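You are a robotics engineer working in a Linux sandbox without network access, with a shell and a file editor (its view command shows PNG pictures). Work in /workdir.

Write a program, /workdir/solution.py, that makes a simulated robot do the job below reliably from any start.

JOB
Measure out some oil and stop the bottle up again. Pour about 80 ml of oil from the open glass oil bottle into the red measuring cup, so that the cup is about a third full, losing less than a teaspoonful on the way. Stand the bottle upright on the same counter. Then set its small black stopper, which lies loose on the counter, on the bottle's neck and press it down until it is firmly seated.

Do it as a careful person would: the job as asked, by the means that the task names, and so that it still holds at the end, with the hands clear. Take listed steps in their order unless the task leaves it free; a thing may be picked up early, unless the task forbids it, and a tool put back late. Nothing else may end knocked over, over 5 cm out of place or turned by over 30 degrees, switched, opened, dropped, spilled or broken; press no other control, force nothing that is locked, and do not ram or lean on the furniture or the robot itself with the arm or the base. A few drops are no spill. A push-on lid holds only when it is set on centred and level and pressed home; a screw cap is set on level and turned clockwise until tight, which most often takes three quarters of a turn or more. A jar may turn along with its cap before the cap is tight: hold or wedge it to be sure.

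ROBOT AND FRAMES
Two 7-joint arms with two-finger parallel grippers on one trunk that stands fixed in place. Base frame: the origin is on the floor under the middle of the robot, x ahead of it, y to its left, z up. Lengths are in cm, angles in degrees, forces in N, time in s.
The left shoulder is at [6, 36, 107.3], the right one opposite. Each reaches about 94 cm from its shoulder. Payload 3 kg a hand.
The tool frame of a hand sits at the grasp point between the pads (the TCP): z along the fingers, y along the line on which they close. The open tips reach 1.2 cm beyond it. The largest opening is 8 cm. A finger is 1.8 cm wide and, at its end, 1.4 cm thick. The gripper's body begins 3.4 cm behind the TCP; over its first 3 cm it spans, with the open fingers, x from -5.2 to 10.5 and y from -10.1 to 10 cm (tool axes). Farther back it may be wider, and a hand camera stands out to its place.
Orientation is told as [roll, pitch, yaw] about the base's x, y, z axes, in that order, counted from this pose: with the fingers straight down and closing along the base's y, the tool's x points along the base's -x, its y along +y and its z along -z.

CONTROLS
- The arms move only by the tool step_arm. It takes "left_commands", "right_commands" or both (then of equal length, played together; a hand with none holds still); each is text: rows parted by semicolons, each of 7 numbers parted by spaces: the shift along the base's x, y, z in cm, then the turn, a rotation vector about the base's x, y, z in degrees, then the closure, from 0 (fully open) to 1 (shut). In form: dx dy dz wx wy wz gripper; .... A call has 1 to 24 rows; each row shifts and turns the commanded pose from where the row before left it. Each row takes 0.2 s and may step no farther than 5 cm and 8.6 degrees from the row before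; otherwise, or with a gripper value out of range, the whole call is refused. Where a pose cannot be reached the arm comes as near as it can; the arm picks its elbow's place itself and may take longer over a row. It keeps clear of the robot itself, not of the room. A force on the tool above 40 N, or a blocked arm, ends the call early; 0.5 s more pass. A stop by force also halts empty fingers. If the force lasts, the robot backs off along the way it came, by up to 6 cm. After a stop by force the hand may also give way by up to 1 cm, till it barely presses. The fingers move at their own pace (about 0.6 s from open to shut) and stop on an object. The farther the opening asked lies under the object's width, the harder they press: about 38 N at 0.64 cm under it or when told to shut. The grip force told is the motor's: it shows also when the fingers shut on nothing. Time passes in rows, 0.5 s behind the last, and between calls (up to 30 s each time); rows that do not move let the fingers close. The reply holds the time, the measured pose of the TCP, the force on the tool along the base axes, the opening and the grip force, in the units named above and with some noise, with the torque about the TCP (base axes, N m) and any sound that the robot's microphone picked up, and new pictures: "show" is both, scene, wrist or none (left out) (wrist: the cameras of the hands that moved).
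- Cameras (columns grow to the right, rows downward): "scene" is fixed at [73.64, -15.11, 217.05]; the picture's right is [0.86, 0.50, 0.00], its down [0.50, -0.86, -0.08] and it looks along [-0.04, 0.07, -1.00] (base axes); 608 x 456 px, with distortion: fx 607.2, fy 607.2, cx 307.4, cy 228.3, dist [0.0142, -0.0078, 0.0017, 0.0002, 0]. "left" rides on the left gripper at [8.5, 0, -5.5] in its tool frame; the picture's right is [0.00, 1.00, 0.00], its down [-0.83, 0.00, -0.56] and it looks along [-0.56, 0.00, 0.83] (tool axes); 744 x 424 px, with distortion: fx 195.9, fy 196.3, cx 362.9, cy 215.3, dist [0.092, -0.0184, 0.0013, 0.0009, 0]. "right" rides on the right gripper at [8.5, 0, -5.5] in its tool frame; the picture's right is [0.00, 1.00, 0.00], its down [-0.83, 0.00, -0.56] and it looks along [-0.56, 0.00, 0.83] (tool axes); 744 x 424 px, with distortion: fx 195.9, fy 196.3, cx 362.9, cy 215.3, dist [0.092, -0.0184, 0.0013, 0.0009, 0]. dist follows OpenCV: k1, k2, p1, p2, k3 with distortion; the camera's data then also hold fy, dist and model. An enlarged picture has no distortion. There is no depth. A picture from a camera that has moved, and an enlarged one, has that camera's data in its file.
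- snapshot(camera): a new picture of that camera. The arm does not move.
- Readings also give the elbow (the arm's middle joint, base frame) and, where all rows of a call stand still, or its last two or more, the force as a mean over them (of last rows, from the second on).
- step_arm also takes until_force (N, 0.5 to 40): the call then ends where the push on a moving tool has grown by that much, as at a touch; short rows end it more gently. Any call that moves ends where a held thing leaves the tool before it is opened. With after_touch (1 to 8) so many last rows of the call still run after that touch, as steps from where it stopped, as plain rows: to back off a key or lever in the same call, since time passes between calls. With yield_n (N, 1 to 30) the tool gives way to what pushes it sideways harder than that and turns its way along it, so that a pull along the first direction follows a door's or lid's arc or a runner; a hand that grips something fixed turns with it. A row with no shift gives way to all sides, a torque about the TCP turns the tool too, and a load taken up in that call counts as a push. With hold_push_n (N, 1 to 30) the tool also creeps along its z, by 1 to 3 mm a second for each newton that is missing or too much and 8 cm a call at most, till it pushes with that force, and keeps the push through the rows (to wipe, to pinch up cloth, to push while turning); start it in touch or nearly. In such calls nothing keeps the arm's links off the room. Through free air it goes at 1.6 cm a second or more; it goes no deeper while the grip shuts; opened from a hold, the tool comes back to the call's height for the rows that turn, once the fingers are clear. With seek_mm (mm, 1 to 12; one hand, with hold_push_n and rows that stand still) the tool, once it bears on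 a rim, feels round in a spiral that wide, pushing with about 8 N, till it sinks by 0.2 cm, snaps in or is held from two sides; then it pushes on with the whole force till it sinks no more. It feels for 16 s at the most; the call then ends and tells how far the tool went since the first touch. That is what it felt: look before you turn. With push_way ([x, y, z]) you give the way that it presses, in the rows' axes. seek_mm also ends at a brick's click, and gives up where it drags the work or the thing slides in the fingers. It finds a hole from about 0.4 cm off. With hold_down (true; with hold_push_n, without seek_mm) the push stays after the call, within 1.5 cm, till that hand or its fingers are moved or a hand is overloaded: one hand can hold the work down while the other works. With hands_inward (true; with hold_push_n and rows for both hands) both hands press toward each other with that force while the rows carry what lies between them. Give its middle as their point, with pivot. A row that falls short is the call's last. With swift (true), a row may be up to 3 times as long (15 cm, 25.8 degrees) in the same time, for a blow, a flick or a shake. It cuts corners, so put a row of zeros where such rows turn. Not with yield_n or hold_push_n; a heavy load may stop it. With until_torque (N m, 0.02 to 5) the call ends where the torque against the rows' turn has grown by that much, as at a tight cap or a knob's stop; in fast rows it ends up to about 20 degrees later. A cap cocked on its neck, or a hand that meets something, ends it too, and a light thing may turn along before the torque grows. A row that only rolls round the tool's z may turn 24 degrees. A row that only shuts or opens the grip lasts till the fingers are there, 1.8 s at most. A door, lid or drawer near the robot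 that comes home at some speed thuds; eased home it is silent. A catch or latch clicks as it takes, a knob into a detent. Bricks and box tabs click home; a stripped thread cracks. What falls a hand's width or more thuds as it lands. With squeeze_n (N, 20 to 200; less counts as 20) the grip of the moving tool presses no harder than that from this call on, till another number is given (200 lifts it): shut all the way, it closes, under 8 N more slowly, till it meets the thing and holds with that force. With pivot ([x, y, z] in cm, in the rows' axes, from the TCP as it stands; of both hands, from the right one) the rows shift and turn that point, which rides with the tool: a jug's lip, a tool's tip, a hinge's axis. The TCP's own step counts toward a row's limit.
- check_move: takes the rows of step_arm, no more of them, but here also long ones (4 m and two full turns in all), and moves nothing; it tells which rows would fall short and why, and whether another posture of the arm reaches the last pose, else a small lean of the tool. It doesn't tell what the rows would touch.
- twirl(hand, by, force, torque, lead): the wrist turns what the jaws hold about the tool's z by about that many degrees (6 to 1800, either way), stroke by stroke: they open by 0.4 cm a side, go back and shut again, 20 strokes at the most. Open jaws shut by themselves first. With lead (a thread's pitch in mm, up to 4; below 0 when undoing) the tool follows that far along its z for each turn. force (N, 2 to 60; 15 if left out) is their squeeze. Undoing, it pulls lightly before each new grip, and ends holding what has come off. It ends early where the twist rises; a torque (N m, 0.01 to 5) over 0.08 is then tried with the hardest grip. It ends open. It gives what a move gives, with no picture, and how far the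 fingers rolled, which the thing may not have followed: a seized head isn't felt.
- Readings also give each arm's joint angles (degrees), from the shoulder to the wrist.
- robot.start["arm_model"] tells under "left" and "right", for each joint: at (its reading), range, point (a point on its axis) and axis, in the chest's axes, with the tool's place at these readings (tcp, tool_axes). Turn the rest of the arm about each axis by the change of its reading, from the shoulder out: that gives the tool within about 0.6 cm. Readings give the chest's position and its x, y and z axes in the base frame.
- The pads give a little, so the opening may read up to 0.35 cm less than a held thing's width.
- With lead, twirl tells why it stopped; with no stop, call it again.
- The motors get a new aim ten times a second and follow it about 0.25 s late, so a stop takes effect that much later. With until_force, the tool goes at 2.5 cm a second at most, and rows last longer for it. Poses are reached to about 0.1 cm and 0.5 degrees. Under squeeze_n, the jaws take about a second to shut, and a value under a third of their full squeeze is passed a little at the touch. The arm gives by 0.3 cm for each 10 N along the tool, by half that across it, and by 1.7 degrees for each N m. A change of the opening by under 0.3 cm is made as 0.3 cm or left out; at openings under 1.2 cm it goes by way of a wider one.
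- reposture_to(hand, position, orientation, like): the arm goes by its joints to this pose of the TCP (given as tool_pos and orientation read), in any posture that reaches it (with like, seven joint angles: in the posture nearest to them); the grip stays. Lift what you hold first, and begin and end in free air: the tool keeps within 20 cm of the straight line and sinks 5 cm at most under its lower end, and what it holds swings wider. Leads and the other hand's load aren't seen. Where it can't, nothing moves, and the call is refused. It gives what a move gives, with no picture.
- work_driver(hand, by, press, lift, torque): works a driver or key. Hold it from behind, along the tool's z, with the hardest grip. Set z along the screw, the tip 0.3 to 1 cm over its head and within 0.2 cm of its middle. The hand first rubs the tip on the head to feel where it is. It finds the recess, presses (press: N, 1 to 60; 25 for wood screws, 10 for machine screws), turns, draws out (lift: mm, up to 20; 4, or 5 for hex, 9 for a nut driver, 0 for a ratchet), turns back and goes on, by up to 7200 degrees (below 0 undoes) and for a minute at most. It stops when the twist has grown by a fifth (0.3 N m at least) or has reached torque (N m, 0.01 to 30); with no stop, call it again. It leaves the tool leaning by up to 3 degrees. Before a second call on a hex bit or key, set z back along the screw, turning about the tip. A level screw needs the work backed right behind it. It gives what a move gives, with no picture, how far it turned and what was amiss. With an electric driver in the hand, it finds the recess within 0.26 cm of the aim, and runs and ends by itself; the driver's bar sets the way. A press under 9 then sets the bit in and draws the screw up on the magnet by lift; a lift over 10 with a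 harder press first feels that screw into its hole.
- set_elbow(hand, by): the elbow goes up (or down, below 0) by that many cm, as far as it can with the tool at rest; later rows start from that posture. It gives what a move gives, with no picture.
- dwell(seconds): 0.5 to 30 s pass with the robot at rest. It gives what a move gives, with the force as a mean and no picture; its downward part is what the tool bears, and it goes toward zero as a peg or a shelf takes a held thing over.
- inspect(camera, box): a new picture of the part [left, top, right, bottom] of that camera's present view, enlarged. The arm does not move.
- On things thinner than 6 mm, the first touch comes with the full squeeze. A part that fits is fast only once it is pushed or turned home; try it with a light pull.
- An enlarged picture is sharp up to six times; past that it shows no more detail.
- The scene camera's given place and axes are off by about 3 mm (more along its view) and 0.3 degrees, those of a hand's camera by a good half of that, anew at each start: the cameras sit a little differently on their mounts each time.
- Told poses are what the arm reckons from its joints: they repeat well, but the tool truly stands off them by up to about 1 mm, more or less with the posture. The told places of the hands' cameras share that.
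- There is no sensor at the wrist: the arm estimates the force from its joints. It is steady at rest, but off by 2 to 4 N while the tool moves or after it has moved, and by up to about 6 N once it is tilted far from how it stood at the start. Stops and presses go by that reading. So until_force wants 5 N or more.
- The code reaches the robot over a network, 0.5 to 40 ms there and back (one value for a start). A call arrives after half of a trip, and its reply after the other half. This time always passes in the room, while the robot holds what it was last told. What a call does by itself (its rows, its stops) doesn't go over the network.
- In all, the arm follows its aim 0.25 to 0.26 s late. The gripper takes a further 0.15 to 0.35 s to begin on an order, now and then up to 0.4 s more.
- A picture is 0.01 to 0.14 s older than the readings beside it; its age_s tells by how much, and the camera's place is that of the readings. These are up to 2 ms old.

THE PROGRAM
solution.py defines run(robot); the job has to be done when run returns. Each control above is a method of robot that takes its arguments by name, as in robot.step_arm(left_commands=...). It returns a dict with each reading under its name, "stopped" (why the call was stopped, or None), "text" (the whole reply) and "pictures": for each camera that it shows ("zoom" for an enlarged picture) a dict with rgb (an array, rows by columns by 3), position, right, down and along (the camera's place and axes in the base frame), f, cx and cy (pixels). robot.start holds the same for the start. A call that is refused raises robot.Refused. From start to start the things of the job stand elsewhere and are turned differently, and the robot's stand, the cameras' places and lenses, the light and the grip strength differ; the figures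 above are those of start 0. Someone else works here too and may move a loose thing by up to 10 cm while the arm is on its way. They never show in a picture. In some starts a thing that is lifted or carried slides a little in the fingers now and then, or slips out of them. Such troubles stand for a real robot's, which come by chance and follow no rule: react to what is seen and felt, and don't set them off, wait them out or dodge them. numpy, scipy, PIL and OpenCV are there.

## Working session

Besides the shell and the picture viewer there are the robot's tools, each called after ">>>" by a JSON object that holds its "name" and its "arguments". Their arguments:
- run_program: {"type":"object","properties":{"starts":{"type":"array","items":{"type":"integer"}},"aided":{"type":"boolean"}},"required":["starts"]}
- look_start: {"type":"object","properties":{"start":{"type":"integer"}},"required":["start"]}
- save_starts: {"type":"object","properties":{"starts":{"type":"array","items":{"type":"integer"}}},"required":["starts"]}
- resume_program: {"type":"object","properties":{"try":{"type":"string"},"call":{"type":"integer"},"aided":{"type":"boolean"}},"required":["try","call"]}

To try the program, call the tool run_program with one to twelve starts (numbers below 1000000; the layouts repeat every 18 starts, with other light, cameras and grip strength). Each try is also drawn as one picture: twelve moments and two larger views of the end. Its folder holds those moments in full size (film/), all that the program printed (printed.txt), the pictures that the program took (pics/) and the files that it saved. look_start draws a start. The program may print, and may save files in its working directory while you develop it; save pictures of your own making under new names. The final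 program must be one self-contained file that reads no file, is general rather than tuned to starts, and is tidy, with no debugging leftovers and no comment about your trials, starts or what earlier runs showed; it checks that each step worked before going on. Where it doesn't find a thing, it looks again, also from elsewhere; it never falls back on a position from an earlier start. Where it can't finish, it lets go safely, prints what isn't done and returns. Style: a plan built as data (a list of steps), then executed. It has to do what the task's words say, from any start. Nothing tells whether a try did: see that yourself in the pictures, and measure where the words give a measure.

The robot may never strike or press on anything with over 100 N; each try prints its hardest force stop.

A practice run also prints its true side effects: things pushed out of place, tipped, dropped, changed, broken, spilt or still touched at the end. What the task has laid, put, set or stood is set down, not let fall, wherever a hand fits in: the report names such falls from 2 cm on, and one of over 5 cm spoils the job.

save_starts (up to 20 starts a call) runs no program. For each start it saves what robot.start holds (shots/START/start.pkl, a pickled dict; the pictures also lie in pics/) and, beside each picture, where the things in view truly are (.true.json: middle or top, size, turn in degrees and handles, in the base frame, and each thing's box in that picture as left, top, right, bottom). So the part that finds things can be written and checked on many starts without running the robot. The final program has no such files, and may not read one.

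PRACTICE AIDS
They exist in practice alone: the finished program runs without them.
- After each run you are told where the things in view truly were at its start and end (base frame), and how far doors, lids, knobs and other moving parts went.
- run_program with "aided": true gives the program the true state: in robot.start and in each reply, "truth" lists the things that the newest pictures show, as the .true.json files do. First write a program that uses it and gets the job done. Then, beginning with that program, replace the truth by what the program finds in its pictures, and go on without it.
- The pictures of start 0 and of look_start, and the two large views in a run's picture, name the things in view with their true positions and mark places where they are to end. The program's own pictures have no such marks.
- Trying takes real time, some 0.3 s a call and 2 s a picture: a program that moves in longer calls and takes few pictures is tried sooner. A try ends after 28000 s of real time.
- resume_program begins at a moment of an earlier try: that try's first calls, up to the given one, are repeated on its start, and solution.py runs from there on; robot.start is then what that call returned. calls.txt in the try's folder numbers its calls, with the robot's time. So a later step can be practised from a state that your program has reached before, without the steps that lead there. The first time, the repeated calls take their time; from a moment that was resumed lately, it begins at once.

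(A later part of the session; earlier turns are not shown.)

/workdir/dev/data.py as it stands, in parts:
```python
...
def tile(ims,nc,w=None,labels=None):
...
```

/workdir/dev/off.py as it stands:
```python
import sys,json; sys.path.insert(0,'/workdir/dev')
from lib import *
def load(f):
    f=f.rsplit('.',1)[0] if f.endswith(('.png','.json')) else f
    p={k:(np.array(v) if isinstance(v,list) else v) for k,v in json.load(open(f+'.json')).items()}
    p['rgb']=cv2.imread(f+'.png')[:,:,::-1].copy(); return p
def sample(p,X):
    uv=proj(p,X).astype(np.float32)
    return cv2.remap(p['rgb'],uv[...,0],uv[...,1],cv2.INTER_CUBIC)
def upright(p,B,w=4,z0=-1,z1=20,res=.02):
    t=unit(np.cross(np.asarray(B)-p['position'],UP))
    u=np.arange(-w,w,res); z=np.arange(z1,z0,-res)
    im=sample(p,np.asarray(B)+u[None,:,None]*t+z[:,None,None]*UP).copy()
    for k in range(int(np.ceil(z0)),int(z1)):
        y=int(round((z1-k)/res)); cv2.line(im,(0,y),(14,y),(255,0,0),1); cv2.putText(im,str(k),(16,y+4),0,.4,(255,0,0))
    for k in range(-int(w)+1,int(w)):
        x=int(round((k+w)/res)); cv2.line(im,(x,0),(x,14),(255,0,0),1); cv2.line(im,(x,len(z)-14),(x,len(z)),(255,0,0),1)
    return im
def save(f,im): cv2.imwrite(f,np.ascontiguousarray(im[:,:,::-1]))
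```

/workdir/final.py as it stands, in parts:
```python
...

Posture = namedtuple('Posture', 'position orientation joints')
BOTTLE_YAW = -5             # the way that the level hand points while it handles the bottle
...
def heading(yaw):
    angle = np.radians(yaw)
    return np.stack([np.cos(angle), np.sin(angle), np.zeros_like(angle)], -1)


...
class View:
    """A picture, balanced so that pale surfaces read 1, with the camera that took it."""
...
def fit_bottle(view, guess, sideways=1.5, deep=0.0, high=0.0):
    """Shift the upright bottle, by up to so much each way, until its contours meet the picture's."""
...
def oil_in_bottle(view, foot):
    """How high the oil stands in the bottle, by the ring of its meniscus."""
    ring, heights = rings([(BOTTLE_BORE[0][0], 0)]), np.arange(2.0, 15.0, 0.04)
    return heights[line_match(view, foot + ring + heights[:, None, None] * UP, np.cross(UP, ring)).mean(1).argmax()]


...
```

>>> {"name": "run_program", "arguments": {"starts": [3000,3001,3002,3003,3004,3005,3006,3007,3008,3009,3010,3011]}}

```text
start 3000: the program ran to its end; ended at 138 s after 158 calls; force stops 0; side effects: none; picture: runs/019_start3000/film.png
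truly, at the start (base frame, cm): oil bottle middle [90.3, -20.9, 100.7], turned 151.0 degrees; measuring cup middle [77.5, 3.9, 94.0], turned -105.0 degrees; right counter top [90.0, -35.0, 91.5], turned -90.0 degrees
truly, at the end (base frame, cm): oil bottle middle [81.2, -20.0, 100.7], turned 151.0 degrees; measuring cup middle [77.5, 3.9, 94.0], turned -105.0 degrees; right counter top [90.0, -35.0, 91.5], turned -90.0 degrees; oil bottle stopper middle [81.2, -20.0, 111.1], turned -103.0 degrees; pepper mill top middle [92.3, 4.7, 102.7], turned to -0.0 degrees (shut 0.0, open 360.0)
truly, parts that move: pepper mill top turns from 0 (shut) to 360 (open) degrees: -0 at the start, -0 to -0 on the way, -0 at the end; salt mill top turns from 0 (shut) to 360 (open) degrees: -0 at the start, -0 to -0 on the way, -0 at the end
The cup holds 78 ml of oil.
The oil is measured out and the bottle is stopped up.

start 3001: the program ran to its end; ended at 140 s after 164 calls; force stops 0; side effects: none; picture: runs/019_start3001/film.png
truly, at the start (base frame, cm): oil bottle middle [81.1, -14.0, 100.7], turned -66.0 degrees; measuring cup middle [82.7, 7.8, 94.0], turned -105.0 degrees; right counter top [90.0, -30.0, 91.5], turned -90.0 degrees
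truly, at the end (base frame, cm): oil bottle middle [79.6, -14.1, 100.7], turned -66.0 degrees; measuring cup middle [82.7, 7.8, 94.0], turned -105.0 degrees; right counter top [90.0, -30.0, 91.5], turned -90.0 degrees; oil bottle stopper middle [79.6, -14.1, 111.1], turned -44.0 degrees; pepper mill top middle [97.5, 8.6, 102.7], turned to 0.0 degrees (shut 0.0, open 360.0)
truly, parts that move: pepper mill top turns from 0 (shut) to 360 (open) degrees: 0 at the start, 0 to 0 on the way, 0 at the end; salt mill top turns from 0 (shut) to 360 (open) degrees: 0 at the start, 0 to 0 on the way, 0 at the end; front right burner knob turns from 0 (shut) to 270 (open) degrees: 0 at the start, 0 to 0 on the way, 0 at the end; back right burner knob turns from 0 (shut) to 270 (open) degrees: 0 at the start, 0 to 0 on the way, 0 at the end; pan cupboard door turns from 0 (shut) to 100 (open) degrees: 0 at the start, 0 to 0 on the way, 0 at the end
The cup holds 81 ml of oil.
The oil is measured out and the bottle is stopped up.

start 3002: the program ran to its end; ended at 133 s after 153 calls; force stops 0; side effects: none; picture: runs/019_start3002/film.png
truly, at the start (base frame, cm): oil bottle middle [88.3, -17.6, 100.7], turned -71.0 degrees; measuring cup middle [73.7, 8.9, 94.0], turned -105.0 degrees; right counter top [85.0, -30.0, 91.5], turned -90.0 degrees; oil bottle stopper middle [63.0, -4.0, 92.6], turned -90.0 degrees; pepper mill top middle [88.5, 9.7, 102.7], turned to -0.0 degrees (shut 0.0, open 360.0); salt mill top middle [88.2, 3.6, 102.7], turned to -0.0 degrees (shut 0.0, open 360.0); small cup middle [76.0, -0.5, 93.8], turned -90.0 degrees
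truly, at the end (base frame, cm): oil bottle middle [79.9, -14.3, 100.7], turned -71.0 degrees; measuring cup middle [73.7, 8.9, 94.0], turned -105.0 degrees; right counter top [85.0, -30.0, 91.5], turned -90.0 degrees; oil bottle stopper middle [79.9, -14.3, 111.1], turned -89.0 degrees; pepper mill top middle [88.5, 9.7, 102.7], turned to -0.0 degrees (shut 0.0, open 360.0); salt mill top middle [88.2, 3.6, 102.7], turned to -0.0 degrees (shut 0.0, open 360.0); pepper mill middle [88.5, 9.7, 95.9], turned -90.0 degrees; small cup middle [76.0, -0.5, 93.8], turned -90.0 degrees; salt mill middle [88.2, 3.6, 95.9], turned -90.0 degrees
truly, parts that move: pepper mill top turns from 0 (shut) to 360 (open) degrees: -0 at the start, -0 to -0 on the way, -0 at the end; salt mill top turns from 0 (shut) to 360 (open) degrees: -0 at the start, -0 to -0 on the way, -0 at the end; front right burner knob turns from 0 (shut) to 270 (open) degrees: 0 at the start, 0 to 0 on the way, 0 at the end
The cup holds 79 ml of oil.
The oil is measured out and the bottle is stopped up.

start 3003: the program ran to its end; ended at 136 s after 161 calls; force stops 0; side effects: none; picture: runs/019_start3003/film.png
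truly, at the start (base frame, cm): oil bottle middle [72.1, -11.1, 100.7], turned 0.0 degrees; measuring cup middle [85.2, 13.9, 94.0], turned -105.0 degrees; right counter top [95.0, -25.0, 91.5], turned -90.0 degrees; oil bottle stopper middle [74.5, 1.0, 92.6], turned -90.0 degrees
truly, at the end (base frame, cm): oil bottle middle [76.8, -9.3, 100.7], turned 0.0 degrees; measuring cup middle [85.2, 13.9, 94.0], turned -105.0 degrees; right counter top [95.0, -25.0, 91.5], turned -90.0 degrees; oil bottle stopper middle [76.8, -9.3, 111.1], turned -14.0 degrees; pepper mill top middle [100.0, 14.7, 102.7], turned to -0.0 degrees (shut 0.0, open 360.0)
truly, parts that move: pepper mill top turns from 0 (shut) to 360 (open) degrees: -0 at the start, -0 to -0 on the way, -0 at the end; salt mill top turns from 0 (shut) to 360 (open) degrees: -0 at the start, -0 to -0 on the way, -0 at the end; front right burner knob turns from 0 (shut) to 270 (open) degrees: 0 at the start, 0 to 0 on the way, 0 at the end
The cup holds 81 ml of oil.
The oil is measured out and the bottle is stopped up.

start 3004: the program ran to its end; ended at 166 s after 189 calls; force stops 0; side effects: none; picture: runs/019_start3004/film.png
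truly, at the start (base frame, cm): oil bottle middle [72.1, -17.0, 100.7], turned -23.0 degrees; measuring cup middle [71.6, 11.0, 94.0], turned -97.0 degrees; right counter top [85.0, -30.0, 91.5], turned -90.0 degrees; oil bottle stopper middle [61.6, -4.0, 92.6], turned -90.0 degrees; small cup middle [74.6, -0.5, 93.8], turned -90.0 degrees; pepper mill top middle [87.1, 9.7, 102.7], turned to -0.0 degrees (shut 0.0, open 360.0); salt mill top middle [86.8, 3.6, 102.7], turned to -0.0 degrees (shut 0.0, open 360.0); pepper mill middle [87.1, 9.7, 95.9], turned -90.0 degrees; salt mill middle [86.8, 3.6, 95.9], turned -90.0 degrees; canister lid middle [93.9, -0.4, 110.1], turned -90.0 degrees
truly, at the end (base frame, cm): oil bottle middle [72.3, -14.1, 100.7], turned -31.0 degrees; measuring cup middle [71.6, 11.0, 94.0], turned -97.0 degrees; right counter top [85.0, -30.0, 91.5], turned -90.0 degrees; oil bottle stopper middle [72.3, -14.1, 111.1], turned -65.0 degrees; pepper mill top middle [87.1, 9.7, 102.7], turned to -0.0 degrees (shut 0.0, open 360.0); salt mill top middle [86.8, 3.6, 102.7], turned to -0.0 degrees (shut 0.0, open 360.0); pepper mill middle [87.1, 9.7, 95.9], turned -90.0 degrees; small cup middle [74.6, -0.5, 93.8], turned -90.0 degrees; salt mill middle [86.8, 3.6, 95.9], turned -90.0 degrees; canister lid middle [93.9, -0.4, 110.1], turned -90.0 degrees
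truly, parts that move: pepper mill top turns from 0 (shut) to 360 (open) degrees: -0 at the start, -0 to -0 on the way, -0 at the end; salt mill top turns from 0 (shut) to 360 (open) degrees: -0 at the start, -0 to -0 on the way, -0 at the end
Could not take the oil bottle: the oil bottle has slid in the fingers.
The cup holds 78 ml of oil.
The oil is measured out and the bottle is stopped up.

start 3005: the program ran to its end; ended at 133 s after 155 calls; force stops 0; side effects: none; picture: runs/019_start3005/film.png
truly, at the start (base frame, cm): oil bottle middle [80.0, -14.0, 100.7], turned -94.0 degrees; measuring cup middle [71.8, 8.9, 94.0], turned -105.0 degrees; right counter top [85.0, -30.0, 91.5], turned -90.0 degrees; pepper mill top middle [86.6, 9.7, 102.7], turned to -0.0 degrees (shut 0.0, open 360.0); salt mill top middle [86.3, 3.6, 102.7], turned to -0.0 degrees (shut 0.0, open 360.0); small cup middle [74.1, -0.5, 93.8], turned -90.0 degrees; oil bottle stopper middle [61.1, -4.0, 92.6], turned -90.0 degrees; canister lid middle [93.4, -0.4, 110.1], turned -90.0 degrees; pepper mill middle [86.6, 9.7, 95.9], turned -90.0 degrees; salt mill middle [86.3, 3.6, 95.9], turned -90.0 degrees; ladle middle [102.9, 3.7, 102.7], turned 82.0 degrees; steel canister middle [93.4, -0.4, 100.5], turned -90.0 degrees; cooking spoon middle [102.8, 0.3, 104.7], turned 144.0 degrees
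truly, at the end (base frame, cm): oil bottle middle [79.7, -14.2, 100.7], turned -94.0 degrees; measuring cup middle [71.8, 8.9, 94.0], turned -105.0 degrees; right counter top [85.0, -30.0, 91.5], turned -90.0 degrees; oil bottle stopper middle [79.7, -14.2, 111.1], turned -93.0 degrees; pepper mill top middle [86.6, 9.7, 102.7], turned to -0.0 degrees (shut 0.0, open 360.0); salt mill top middle [86.3, 3.6, 102.7], turned to -0.0 degrees (shut 0.0, open 360.0); pepper mill middle [86.6, 9.7, 95.9], turned -90.0 degrees; small cup middle [74.1, -0.5, 93.8], turned -90.0 degrees; salt mill middle [86.3, 3.6, 95.9], turned -90.0 degrees; canister lid middle [93.4, -0.4, 110.1], turned -90.0 degrees
truly, parts that move: pepper mill top turns from 0 (shut) to 360 (open) degrees: -0 at the start, -0 to -0 on the way, -0 at the end; salt mill top turns from 0 (shut) to 360 (open) degrees: -0 at the start, -0 to -0 on the way, -0 at the end
The cup holds 79 ml of oil.
The oil is measured out and the bottle is stopped up.

start 3006: the program ran to its end; ended at 132 s after 155 calls; force stops 0; side effects: none; picture: runs/019_start3006/film.png
truly, at the start (base frame, cm): oil bottle middle [74.1, -15.1, 100.7], turned 68.0 degrees; measuring cup middle [82.1, 8.9, 94.0], turned -105.0 degrees; right counter top [95.0, -30.0, 91.5], turned -90.0 degrees
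truly, at the end (base frame, cm): oil bottle middle [76.5, -14.5, 100.7], turned 77.0 degrees; measuring cup middle [82.1, 8.9, 94.0], turned -105.0 degrees; right counter top [95.0, -30.0, 91.5], turned -90.0 degrees; oil bottle stopper middle [76.5, -14.5, 111.1], turned -28.0 degrees; pepper mill top middle [96.9, 9.7, 102.7], turned to -0.0 degrees (shut 0.0, open 360.0)
truly, parts that move: pepper mill top turns from 0 (shut) to 360 (open) degrees: -0 at the start, -0 to -0 on the way, -0 at the end; salt mill top turns from 0 (shut) to 360 (open) degrees: -0 at the start, -0 to -0 on the way, -0 at the end
The cup holds 79 ml of oil.
The oil is measured out and the bottle is stopped up.

start 3007: the program ran to its end; ended at 134 s after 157 calls; force stops 0; side effects: none; picture: runs/019_start3007/film.png
truly, at the start (base frame, cm): oil bottle middle [78.1, -16.3, 100.7], turned -131.0 degrees; measuring cup middle [76.9, 3.9, 94.0], turned -105.0 degrees; right counter top [90.0, -35.0, 91.5], turned -90.0 degrees
truly, at the end (base frame, cm): oil bottle middle [79.0, -16.2, 100.7], turned -133.0 degrees; measuring cup middle [76.9, 3.9, 94.0], turned -105.0 degrees; right counter top [90.0, -35.0, 91.5], turned -90.0 degrees; oil bottle stopper middle [79.0, -16.2, 111.1], turned -70.0 degrees; pepper mill top middle [91.7, 4.7, 102.7], turned to -0.0 degrees (shut 0.0, open 360.0)
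truly, parts that move: pepper mill top turns from 0 (shut) to 360 (open) degrees: -0 at the start, -0 to -0 on the way, -0 at the end; salt mill top turns from 0 (shut) to 360 (open) degrees: -0 at the start, -0 to -0 on the way, -0 at the end
The cup holds 80 ml of oil.
The oil is measured out and the bottle is stopped up.

start 3008: the program ran to its end; ended at 137 s after 157 calls; force stops 0; side effects: none; picture: runs/019_start3008/film.png
truly, at the start (base frame, cm): oil bottle middle [78.5, -14.5, 100.7], turned -140.0 degrees; measuring cup middle [77.2, 11.5, 94.0], turned 90.0 degrees; right counter top [90.0, -30.0, 91.5], turned -90.0 degrees; pepper mill top middle [94.7, 9.7, 102.7], turned to -0.0 degrees (shut 0.0, open 360.0); salt mill top middle [94.4, 3.6, 102.7], turned to -0.0 degrees (shut 0.0, open 360.0); oil bottle stopper middle [69.2, -4.0, 92.6], turned -90.0 degrees
truly, at the end (base frame, cm): oil bottle middle [80.2, -15.1, 100.7], turned -138.0 degrees; measuring cup middle [77.2, 11.5, 94.0], turned 90.0 degrees; right counter top [90.0, -30.0, 91.5], turned -90.0 degrees; oil bottle stopper middle [80.2, -15.1, 111.1], turned -67.0 degrees; pepper mill top middle [94.7, 9.7, 102.7], turned to -0.0 degrees (shut 0.0, open 360.0)
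truly, parts that move: pepper mill top turns from 0 (shut) to 360 (open) degrees: -0 at the start, -0 to -0 on the way, -0 at the end; salt mill top turns from 0 (shut) to 360 (open) degrees: -0 at the start, -0 to -0 on the way, -0 at the end; front right burner knob turns from 0 (shut) to 270 (open) degrees: 0 at the start, 0 to 0 on the way, 0 at the end; pan cupboard door turns from 0 (shut) to 100 (open) degrees: 0 at the start, 0 to 0 on the way, 0 at the end
The cup holds 79 ml of oil.
The oil is measured out and the bottle is stopped up.

start 3009: the program ran to its end; ended at 137 s after 162 calls; force stops 0; side effects: none; picture: runs/019_start3009/film.png
truly, at the start (base frame, cm): oil bottle middle [71.7, -7.5, 100.7], turned 108.0 degrees; measuring cup middle [71.9, 16.1, 94.0], turned -94.0 degrees; right counter top [90.0, -25.0, 91.5], turned -90.0 degrees; oil bottle stopper middle [68.1, 1.0, 92.6], turned -90.0 degrees
truly, at the end (base frame, cm): oil bottle middle [72.4, -7.4, 100.7], turned 108.0 degrees; measuring cup middle [71.9, 16.1, 94.0], turned -94.0 degrees; right counter top [90.0, -25.0, 91.5], turned -90.0 degrees; oil bottle stopper middle [72.4, -7.4, 111.1], turned -25.0 degrees; pepper mill top middle [93.6, 14.7, 102.7], turned to -0.0 degrees (shut 0.0, open 360.0); salt mill top middle [93.3, 8.6, 102.7], turned to 0.0 degrees (shut 0.0, open 360.0); small cup middle [81.1, 4.5, 93.8], turned -90.0 degrees; pepper mill middle [93.6, 14.7, 95.9], turned -90.0 degrees
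truly, parts that move: pepper mill top turns from 0 (shut) to 360 (open) degrees: -0 at the start, -0 to -0 on the way, -0 at the end; salt mill top turns from 0 (shut) to 360 (open) degrees: 0 at the start, 0 to 0 on the way, 0 at the end
The cup holds 79 ml of oil.
The oil is measured out and the bottle is stopped up.

start 3010: the program ran to its end; ended at 135 s after 164 calls; force stops 0; side effects: none; picture: runs/019_start3010/film.png
truly, at the start (base frame, cm): oil bottle middle [85.1, -11.3, 100.7], turned -132.0 degrees; measuring cup middle [72.6, 8.9, 94.0], turned -105.0 degrees; right counter top [85.0, -30.0, 91.5], turned -90.0 degrees; pepper mill top middle [87.4, 9.7, 102.7], turned to -0.0 degrees (shut 0.0, open 360.0); salt mill top middle [87.1, 3.6, 102.7], turned to -0.0 degrees (shut 0.0, open 360.0); oil bottle stopper middle [61.9, -4.0, 92.6], turned -90.0 degrees; small cup middle [74.9, -0.5, 93.8], turned -90.0 degrees; pepper mill middle [87.4, 9.7, 95.9], turned -90.0 degrees; canister lid middle [94.2, -0.4, 110.1], turned -90.0 degrees; salt mill middle [87.1, 3.6, 95.9], turned -90.0 degrees; ladle middle [103.7, 3.7, 102.7], turned 82.0 degrees; steel canister middle [94.2, -0.4, 100.5], turned -90.0 degrees
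truly, at the end (base frame, cm): oil bottle middle [79.6, -13.2, 100.7], turned -133.0 degrees; measuring cup middle [72.6, 8.9, 94.0], turned -105.0 degrees; right counter top [85.0, -30.0, 91.5], turned -90.0 degrees; oil bottle stopper middle [79.6, -13.2, 111.1], turned -93.0 degrees; pepper mill top middle [87.4, 9.7, 102.7], turned to -0.0 degrees (shut 0.0, open 360.0); salt mill top middle [87.1, 3.6, 102.7], turned to -0.0 degrees (shut 0.0, open 360.0); pepper mill middle [87.4, 9.7, 95.9], turned -90.0 degrees; small cup middle [74.9, -0.5, 93.8], turned -90.0 degrees; salt mill middle [87.1, 3.6, 95.9], turned -90.0 degrees; canister lid middle [94.2, -0.4, 110.1], turned -90.0 degrees
truly, parts that move: pepper mill top turns from 0 (shut) to 360 (open) degrees: -0 at the start, -0 to -0 on the way, -0 at the end; salt mill top turns from 0 (shut) to 360 (open) degrees: -0 at the start, -0 to -0 on the way, -0 at the end; front right burner knob turns from 0 (shut) to 270 (open) degrees: 0 at the start, 0 to 0 on the way, 0 at the end
The cup holds 80 ml of oil.
The oil is measured out and the bottle is stopped up.

start 3011: the program ran to its end; ended at 135 s after 153 calls; force stops 0; side effects: none; picture: runs/019_start3011/film.png
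truly, at the start (base frame, cm): oil bottle middle [79.8, -18.2, 100.7], turned 39.0 degrees; measuring cup middle [85.2, 3.9, 94.0], turned -105.0 degrees; right counter top [95.0, -35.0, 91.5], turned -90.0 degrees; oil bottle stopper middle [74.5, -9.0, 92.6], turned -90.0 degrees
truly, at the end (base frame, cm): oil bottle middle [80.2, -18.2, 100.7], turned 39.0 degrees; measuring cup middle [85.2, 3.9, 94.0], turned -105.0 degrees; right counter top [95.0, -35.0, 91.5], turned -90.0 degrees; oil bottle stopper middle [80.2, -18.2, 111.1], turned -14.0 degrees
truly, parts that move: pepper mill top turns from 0 (shut) to 360 (open) degrees: -0 at the start, -0 to -0 on the way, -0 at the end; salt mill top turns from 0 (shut) to 360 (open) degrees: -0 at the start, -0 to -0 on the way, -0 at the end; front right burner knob turns from 0 (shut) to 270 (open) degrees: 0 at the start, 0 to 0 on the way, 0 at the end; pan cupboard door turns from 0 (shut) to 100 (open) degrees: 0 at the start, 0 to 0 on the way, 0 at the end
The cup holds 79 ml of oil.
The oil is measured out and the bottle is stopped up.
```

View /workdir/runs/019_start3004/film.png

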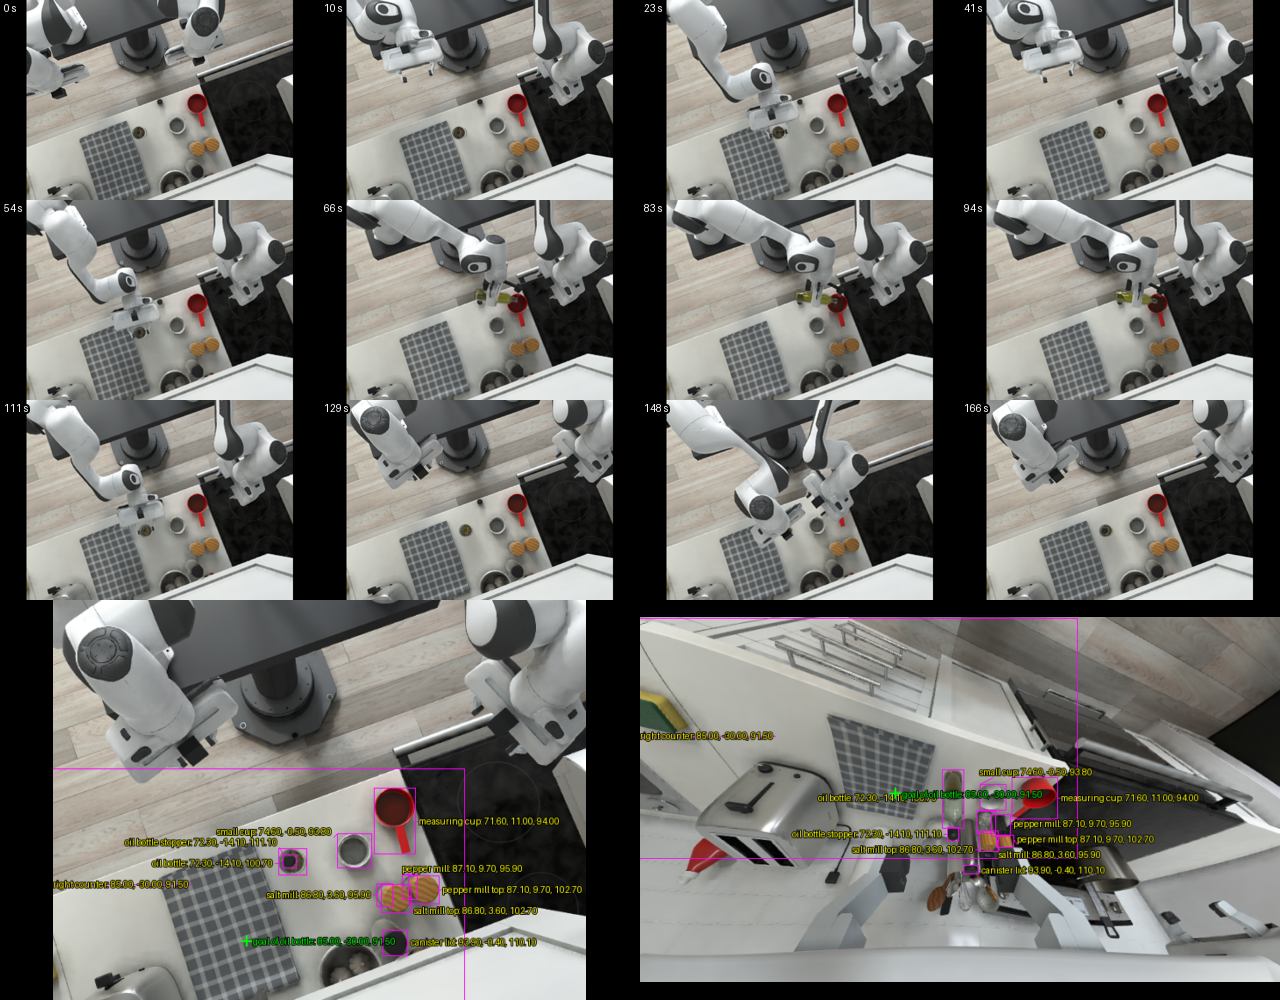

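```bash
cd /workdir; ls runs/019_start3004 runs/019_start3004/film; ls runs/019_start3004/pics | wc -l; ls runs/019_start3004/pics | tail -12; tail -30 runs/019_start3004/calls.txt | cut -c1-200
```

```text
runs/019_start3004:
calls.txt
film
film.png
pics
printed.txt
solution.py

runs/019_start3004/film:
00_0s.png
01_10s.png
02_23s.png
03_41s.png
04_54s.png
05_66s.png
06_83s.png
07_94s.png
08_111s.png
09_129s.png
10_148s.png
11_166s.png
172
196_zoom.json
196_zoom.png
198_zoom.json
198_zoom.png
199_zoom.json
199_zoom.png
201_zoom.json
201_zoom.png
202_zoom.json
202_zoom.png
210_zoom.json
210_zoom.png
160 131.9 s step_arm
161 131.9 s inspect
162 133.5 s step_arm
163 133.5 s inspect
164 134.8 s step_arm
165 134.8 s inspect
166 135.7 s step_arm
167 139.0 s step_arm
168 141.0 s step_arm
169 143.9 s step_arm
170 145.6 s step_arm
171 147.7 s step_arm
172 148.4 s step_arm
173 148.4 s inspect
174 148.5 s inspect
175 149.6 s step_arm
176 149.6 s inspect
177 149.7 s inspect
178 150.5 s step_arm
179 150.5 s inspect
180 150.6 s inspect
181 154.0 s step_arm
182 155.1 s step_arm
183 156.2 s step_arm
184 157.8 s step_arm
185 159.3 s step_arm
186 161.1 s step_arm
187 161.2 s inspect
188 163.3 s step_arm
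189 166.1 s step_arm
```

```bash
cd /workdir; cat runs/019_start3004/pics/210_zoom.json | head -c 900; echo; cat > t12.py <<'E'
import sys,glob,json,re; sys.path.insert(0,'dev')
from data import *
import final as F
from PIL import Image
def load(f):
    p=json.load(open(f.replace('.png','.json'))); p['rgb']=np.array(Image.open(f).convert('RGB')); return p
run=sys.argv[1]; A=[];B=[];lab=[]
for d in sorted(glob.glob(f'runs/{run}_*')):
    P=[load(f) for f in sorted(glob.glob(d+'/pics/*_zoom.png'))]
    # level right-hand views of the bottle: camera about 8.5 above the grip, looking along +x
    lv=[i for i,p in enumerate(P) if 107<p['position'][2]<111 and p['along'][0]>.5 and abs(p['along'][1])<.4]
    cups=[i for i,p in enumerate(P) if p['along'][1]<-.3 and p['along'][2]<-.55 and (lambda r:(r[...,0]>2.2*r[...,1:].max(2)+10).mean())(p['rgb'].astype(float))>.12]
    def level(p):
        v=F.View(p); g=v.position*F.FLAT+21.5*F.heading(-5)+91.5*F.UP
        f=F.fit_bottle(v,g,2.,2.); return F.oil_in_bottle(v,f.foot),f.quality
    a,b=level(P[lv[0]]),level(P[lv[-1]])
    print(d[5:],'before %.2f after %.2f'%(a[0],b[0]),'q %.2f %.2f'%(a[1],b[1]),'left bottle: %.0f ml'%((a[0]-b[0])*np.pi*2.4**2),'|',re.findall(r'holds (\d+)',open(d+'/printed.txt').read()))
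    A.append(cv2.resize(P[cups[-1]]['rgb'],(210,200),interpolation=cv2.INTER_AREA)); r=P[-1]['rgb']; B.append(cv2.resize(r,(int(r.shape[1]*400/r.shape[0]),400),interpolation=cv2.INTER_AREA)[:,:210]); lab.append(d[-4:])
a=tile(A,6,labels=lab); b=tile(B,6,labels=lab); W=max(a.shape[1],b.shape[1])
Image.fromarray(np.vstack([np.pad(x,((0,0),(0,W-x.shape[1]),(0,0))) for x in (a,b)])).save(f'v/ends_{run}.png')
E
python t12.py 019
```

```text
{"position": [63.95, 10.56, 111.79], "right": [0.9492, 0.3146, -0.0016], "down": [0.114, -0.3395, 0.9337], "along": [0.2932, -0.8864, -0.3581], "f": 437.7, "cx": 370.6, "cy": 185.1, "age_s": 0.134}
019_start3000 before 11.80 after 7.56 q 0.53 0.50 left bottle: 77 ml | ['78']
019_start3001 before 12.20 after 7.84 q 0.53 0.53 left bottle: 79 ml | ['81']
019_start3002 before 12.16 after 7.60 q 0.48 0.54 left bottle: 83 ml | ['79']
019_start3003 before 12.08 after 7.84 q 0.50 0.55 left bottle: 77 ml | ['81']
019_start3004 before 12.16 after 7.68 q 0.48 0.51 left bottle: 81 ml | ['78']
019_start3005 before 12.00 after 7.56 q 0.54 0.51 left bottle: 80 ml | ['79']
019_start3006 before 11.80 after 7.60 q 0.56 0.52 left bottle: 76 ml | ['79']
019_start3007 before 12.20 after 7.52 q 0.53 0.49 left bottle: 85 ml | ['80']
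019_start3008 before 11.84 after 7.44 q 0.55 0.50 left bottle: 80 ml | ['79']
019_start3009 before 11.96 after 7.60 q 0.55 0.54 left bottle: 79 ml | ['79']
019_start3010 before 11.92 after 7.44 q 0.54 0.52 left bottle: 81 ml | ['80']
019_start3011 before 12.20 after 7.72 q 0.51 0.50 left bottle: 81 ml | ['79']
```

View /workdir/v/ends_019.png

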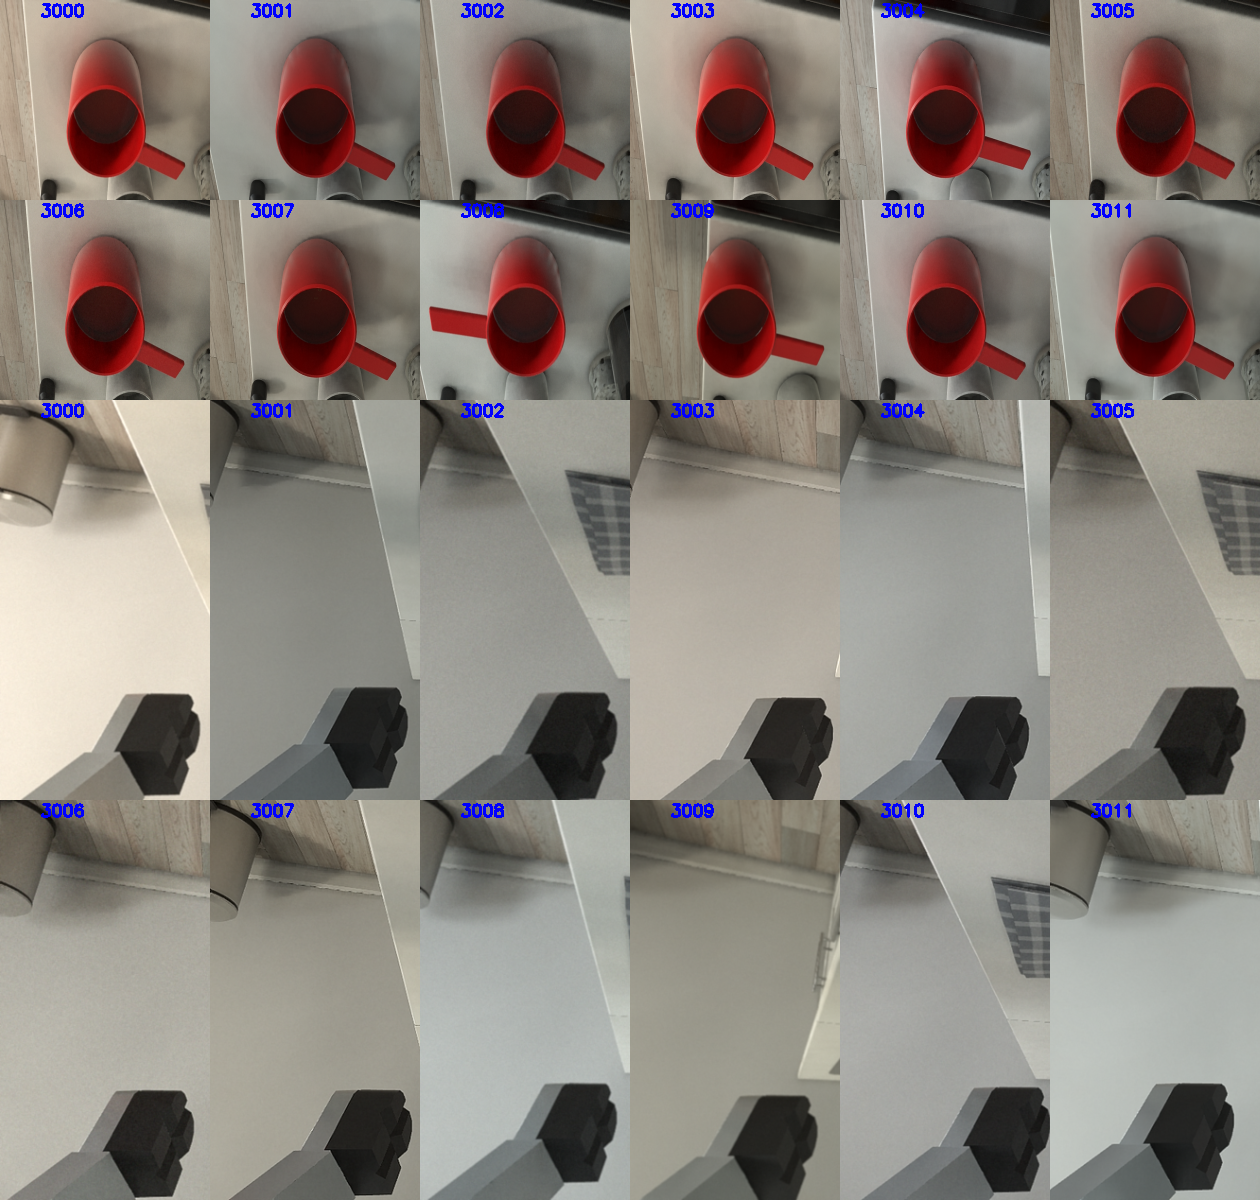

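```bash
cd /workdir; cat > t13.py <<'E'
import sys,glob,json,re; sys.path.insert(0,'dev')
from data import *
from PIL import Image
run=sys.argv[1]; B=[];lab=[]
for d in sorted(glob.glob(f'runs/{run}_*')):
    r=np.array(Image.open(sorted(glob.glob(d+'/pics/*_zoom.png'))[-1]).convert('RGB')); w=r.shape[1]//2
    B.append(r[::-1,::-1][:,w-100:w+100].copy()); lab.append(d[-4:])
Image.fromarray(tile(B,6,labels=lab)).save(f'v/stop_{run}.png')
E
python t13.py 019
```

```text
(no output)
```

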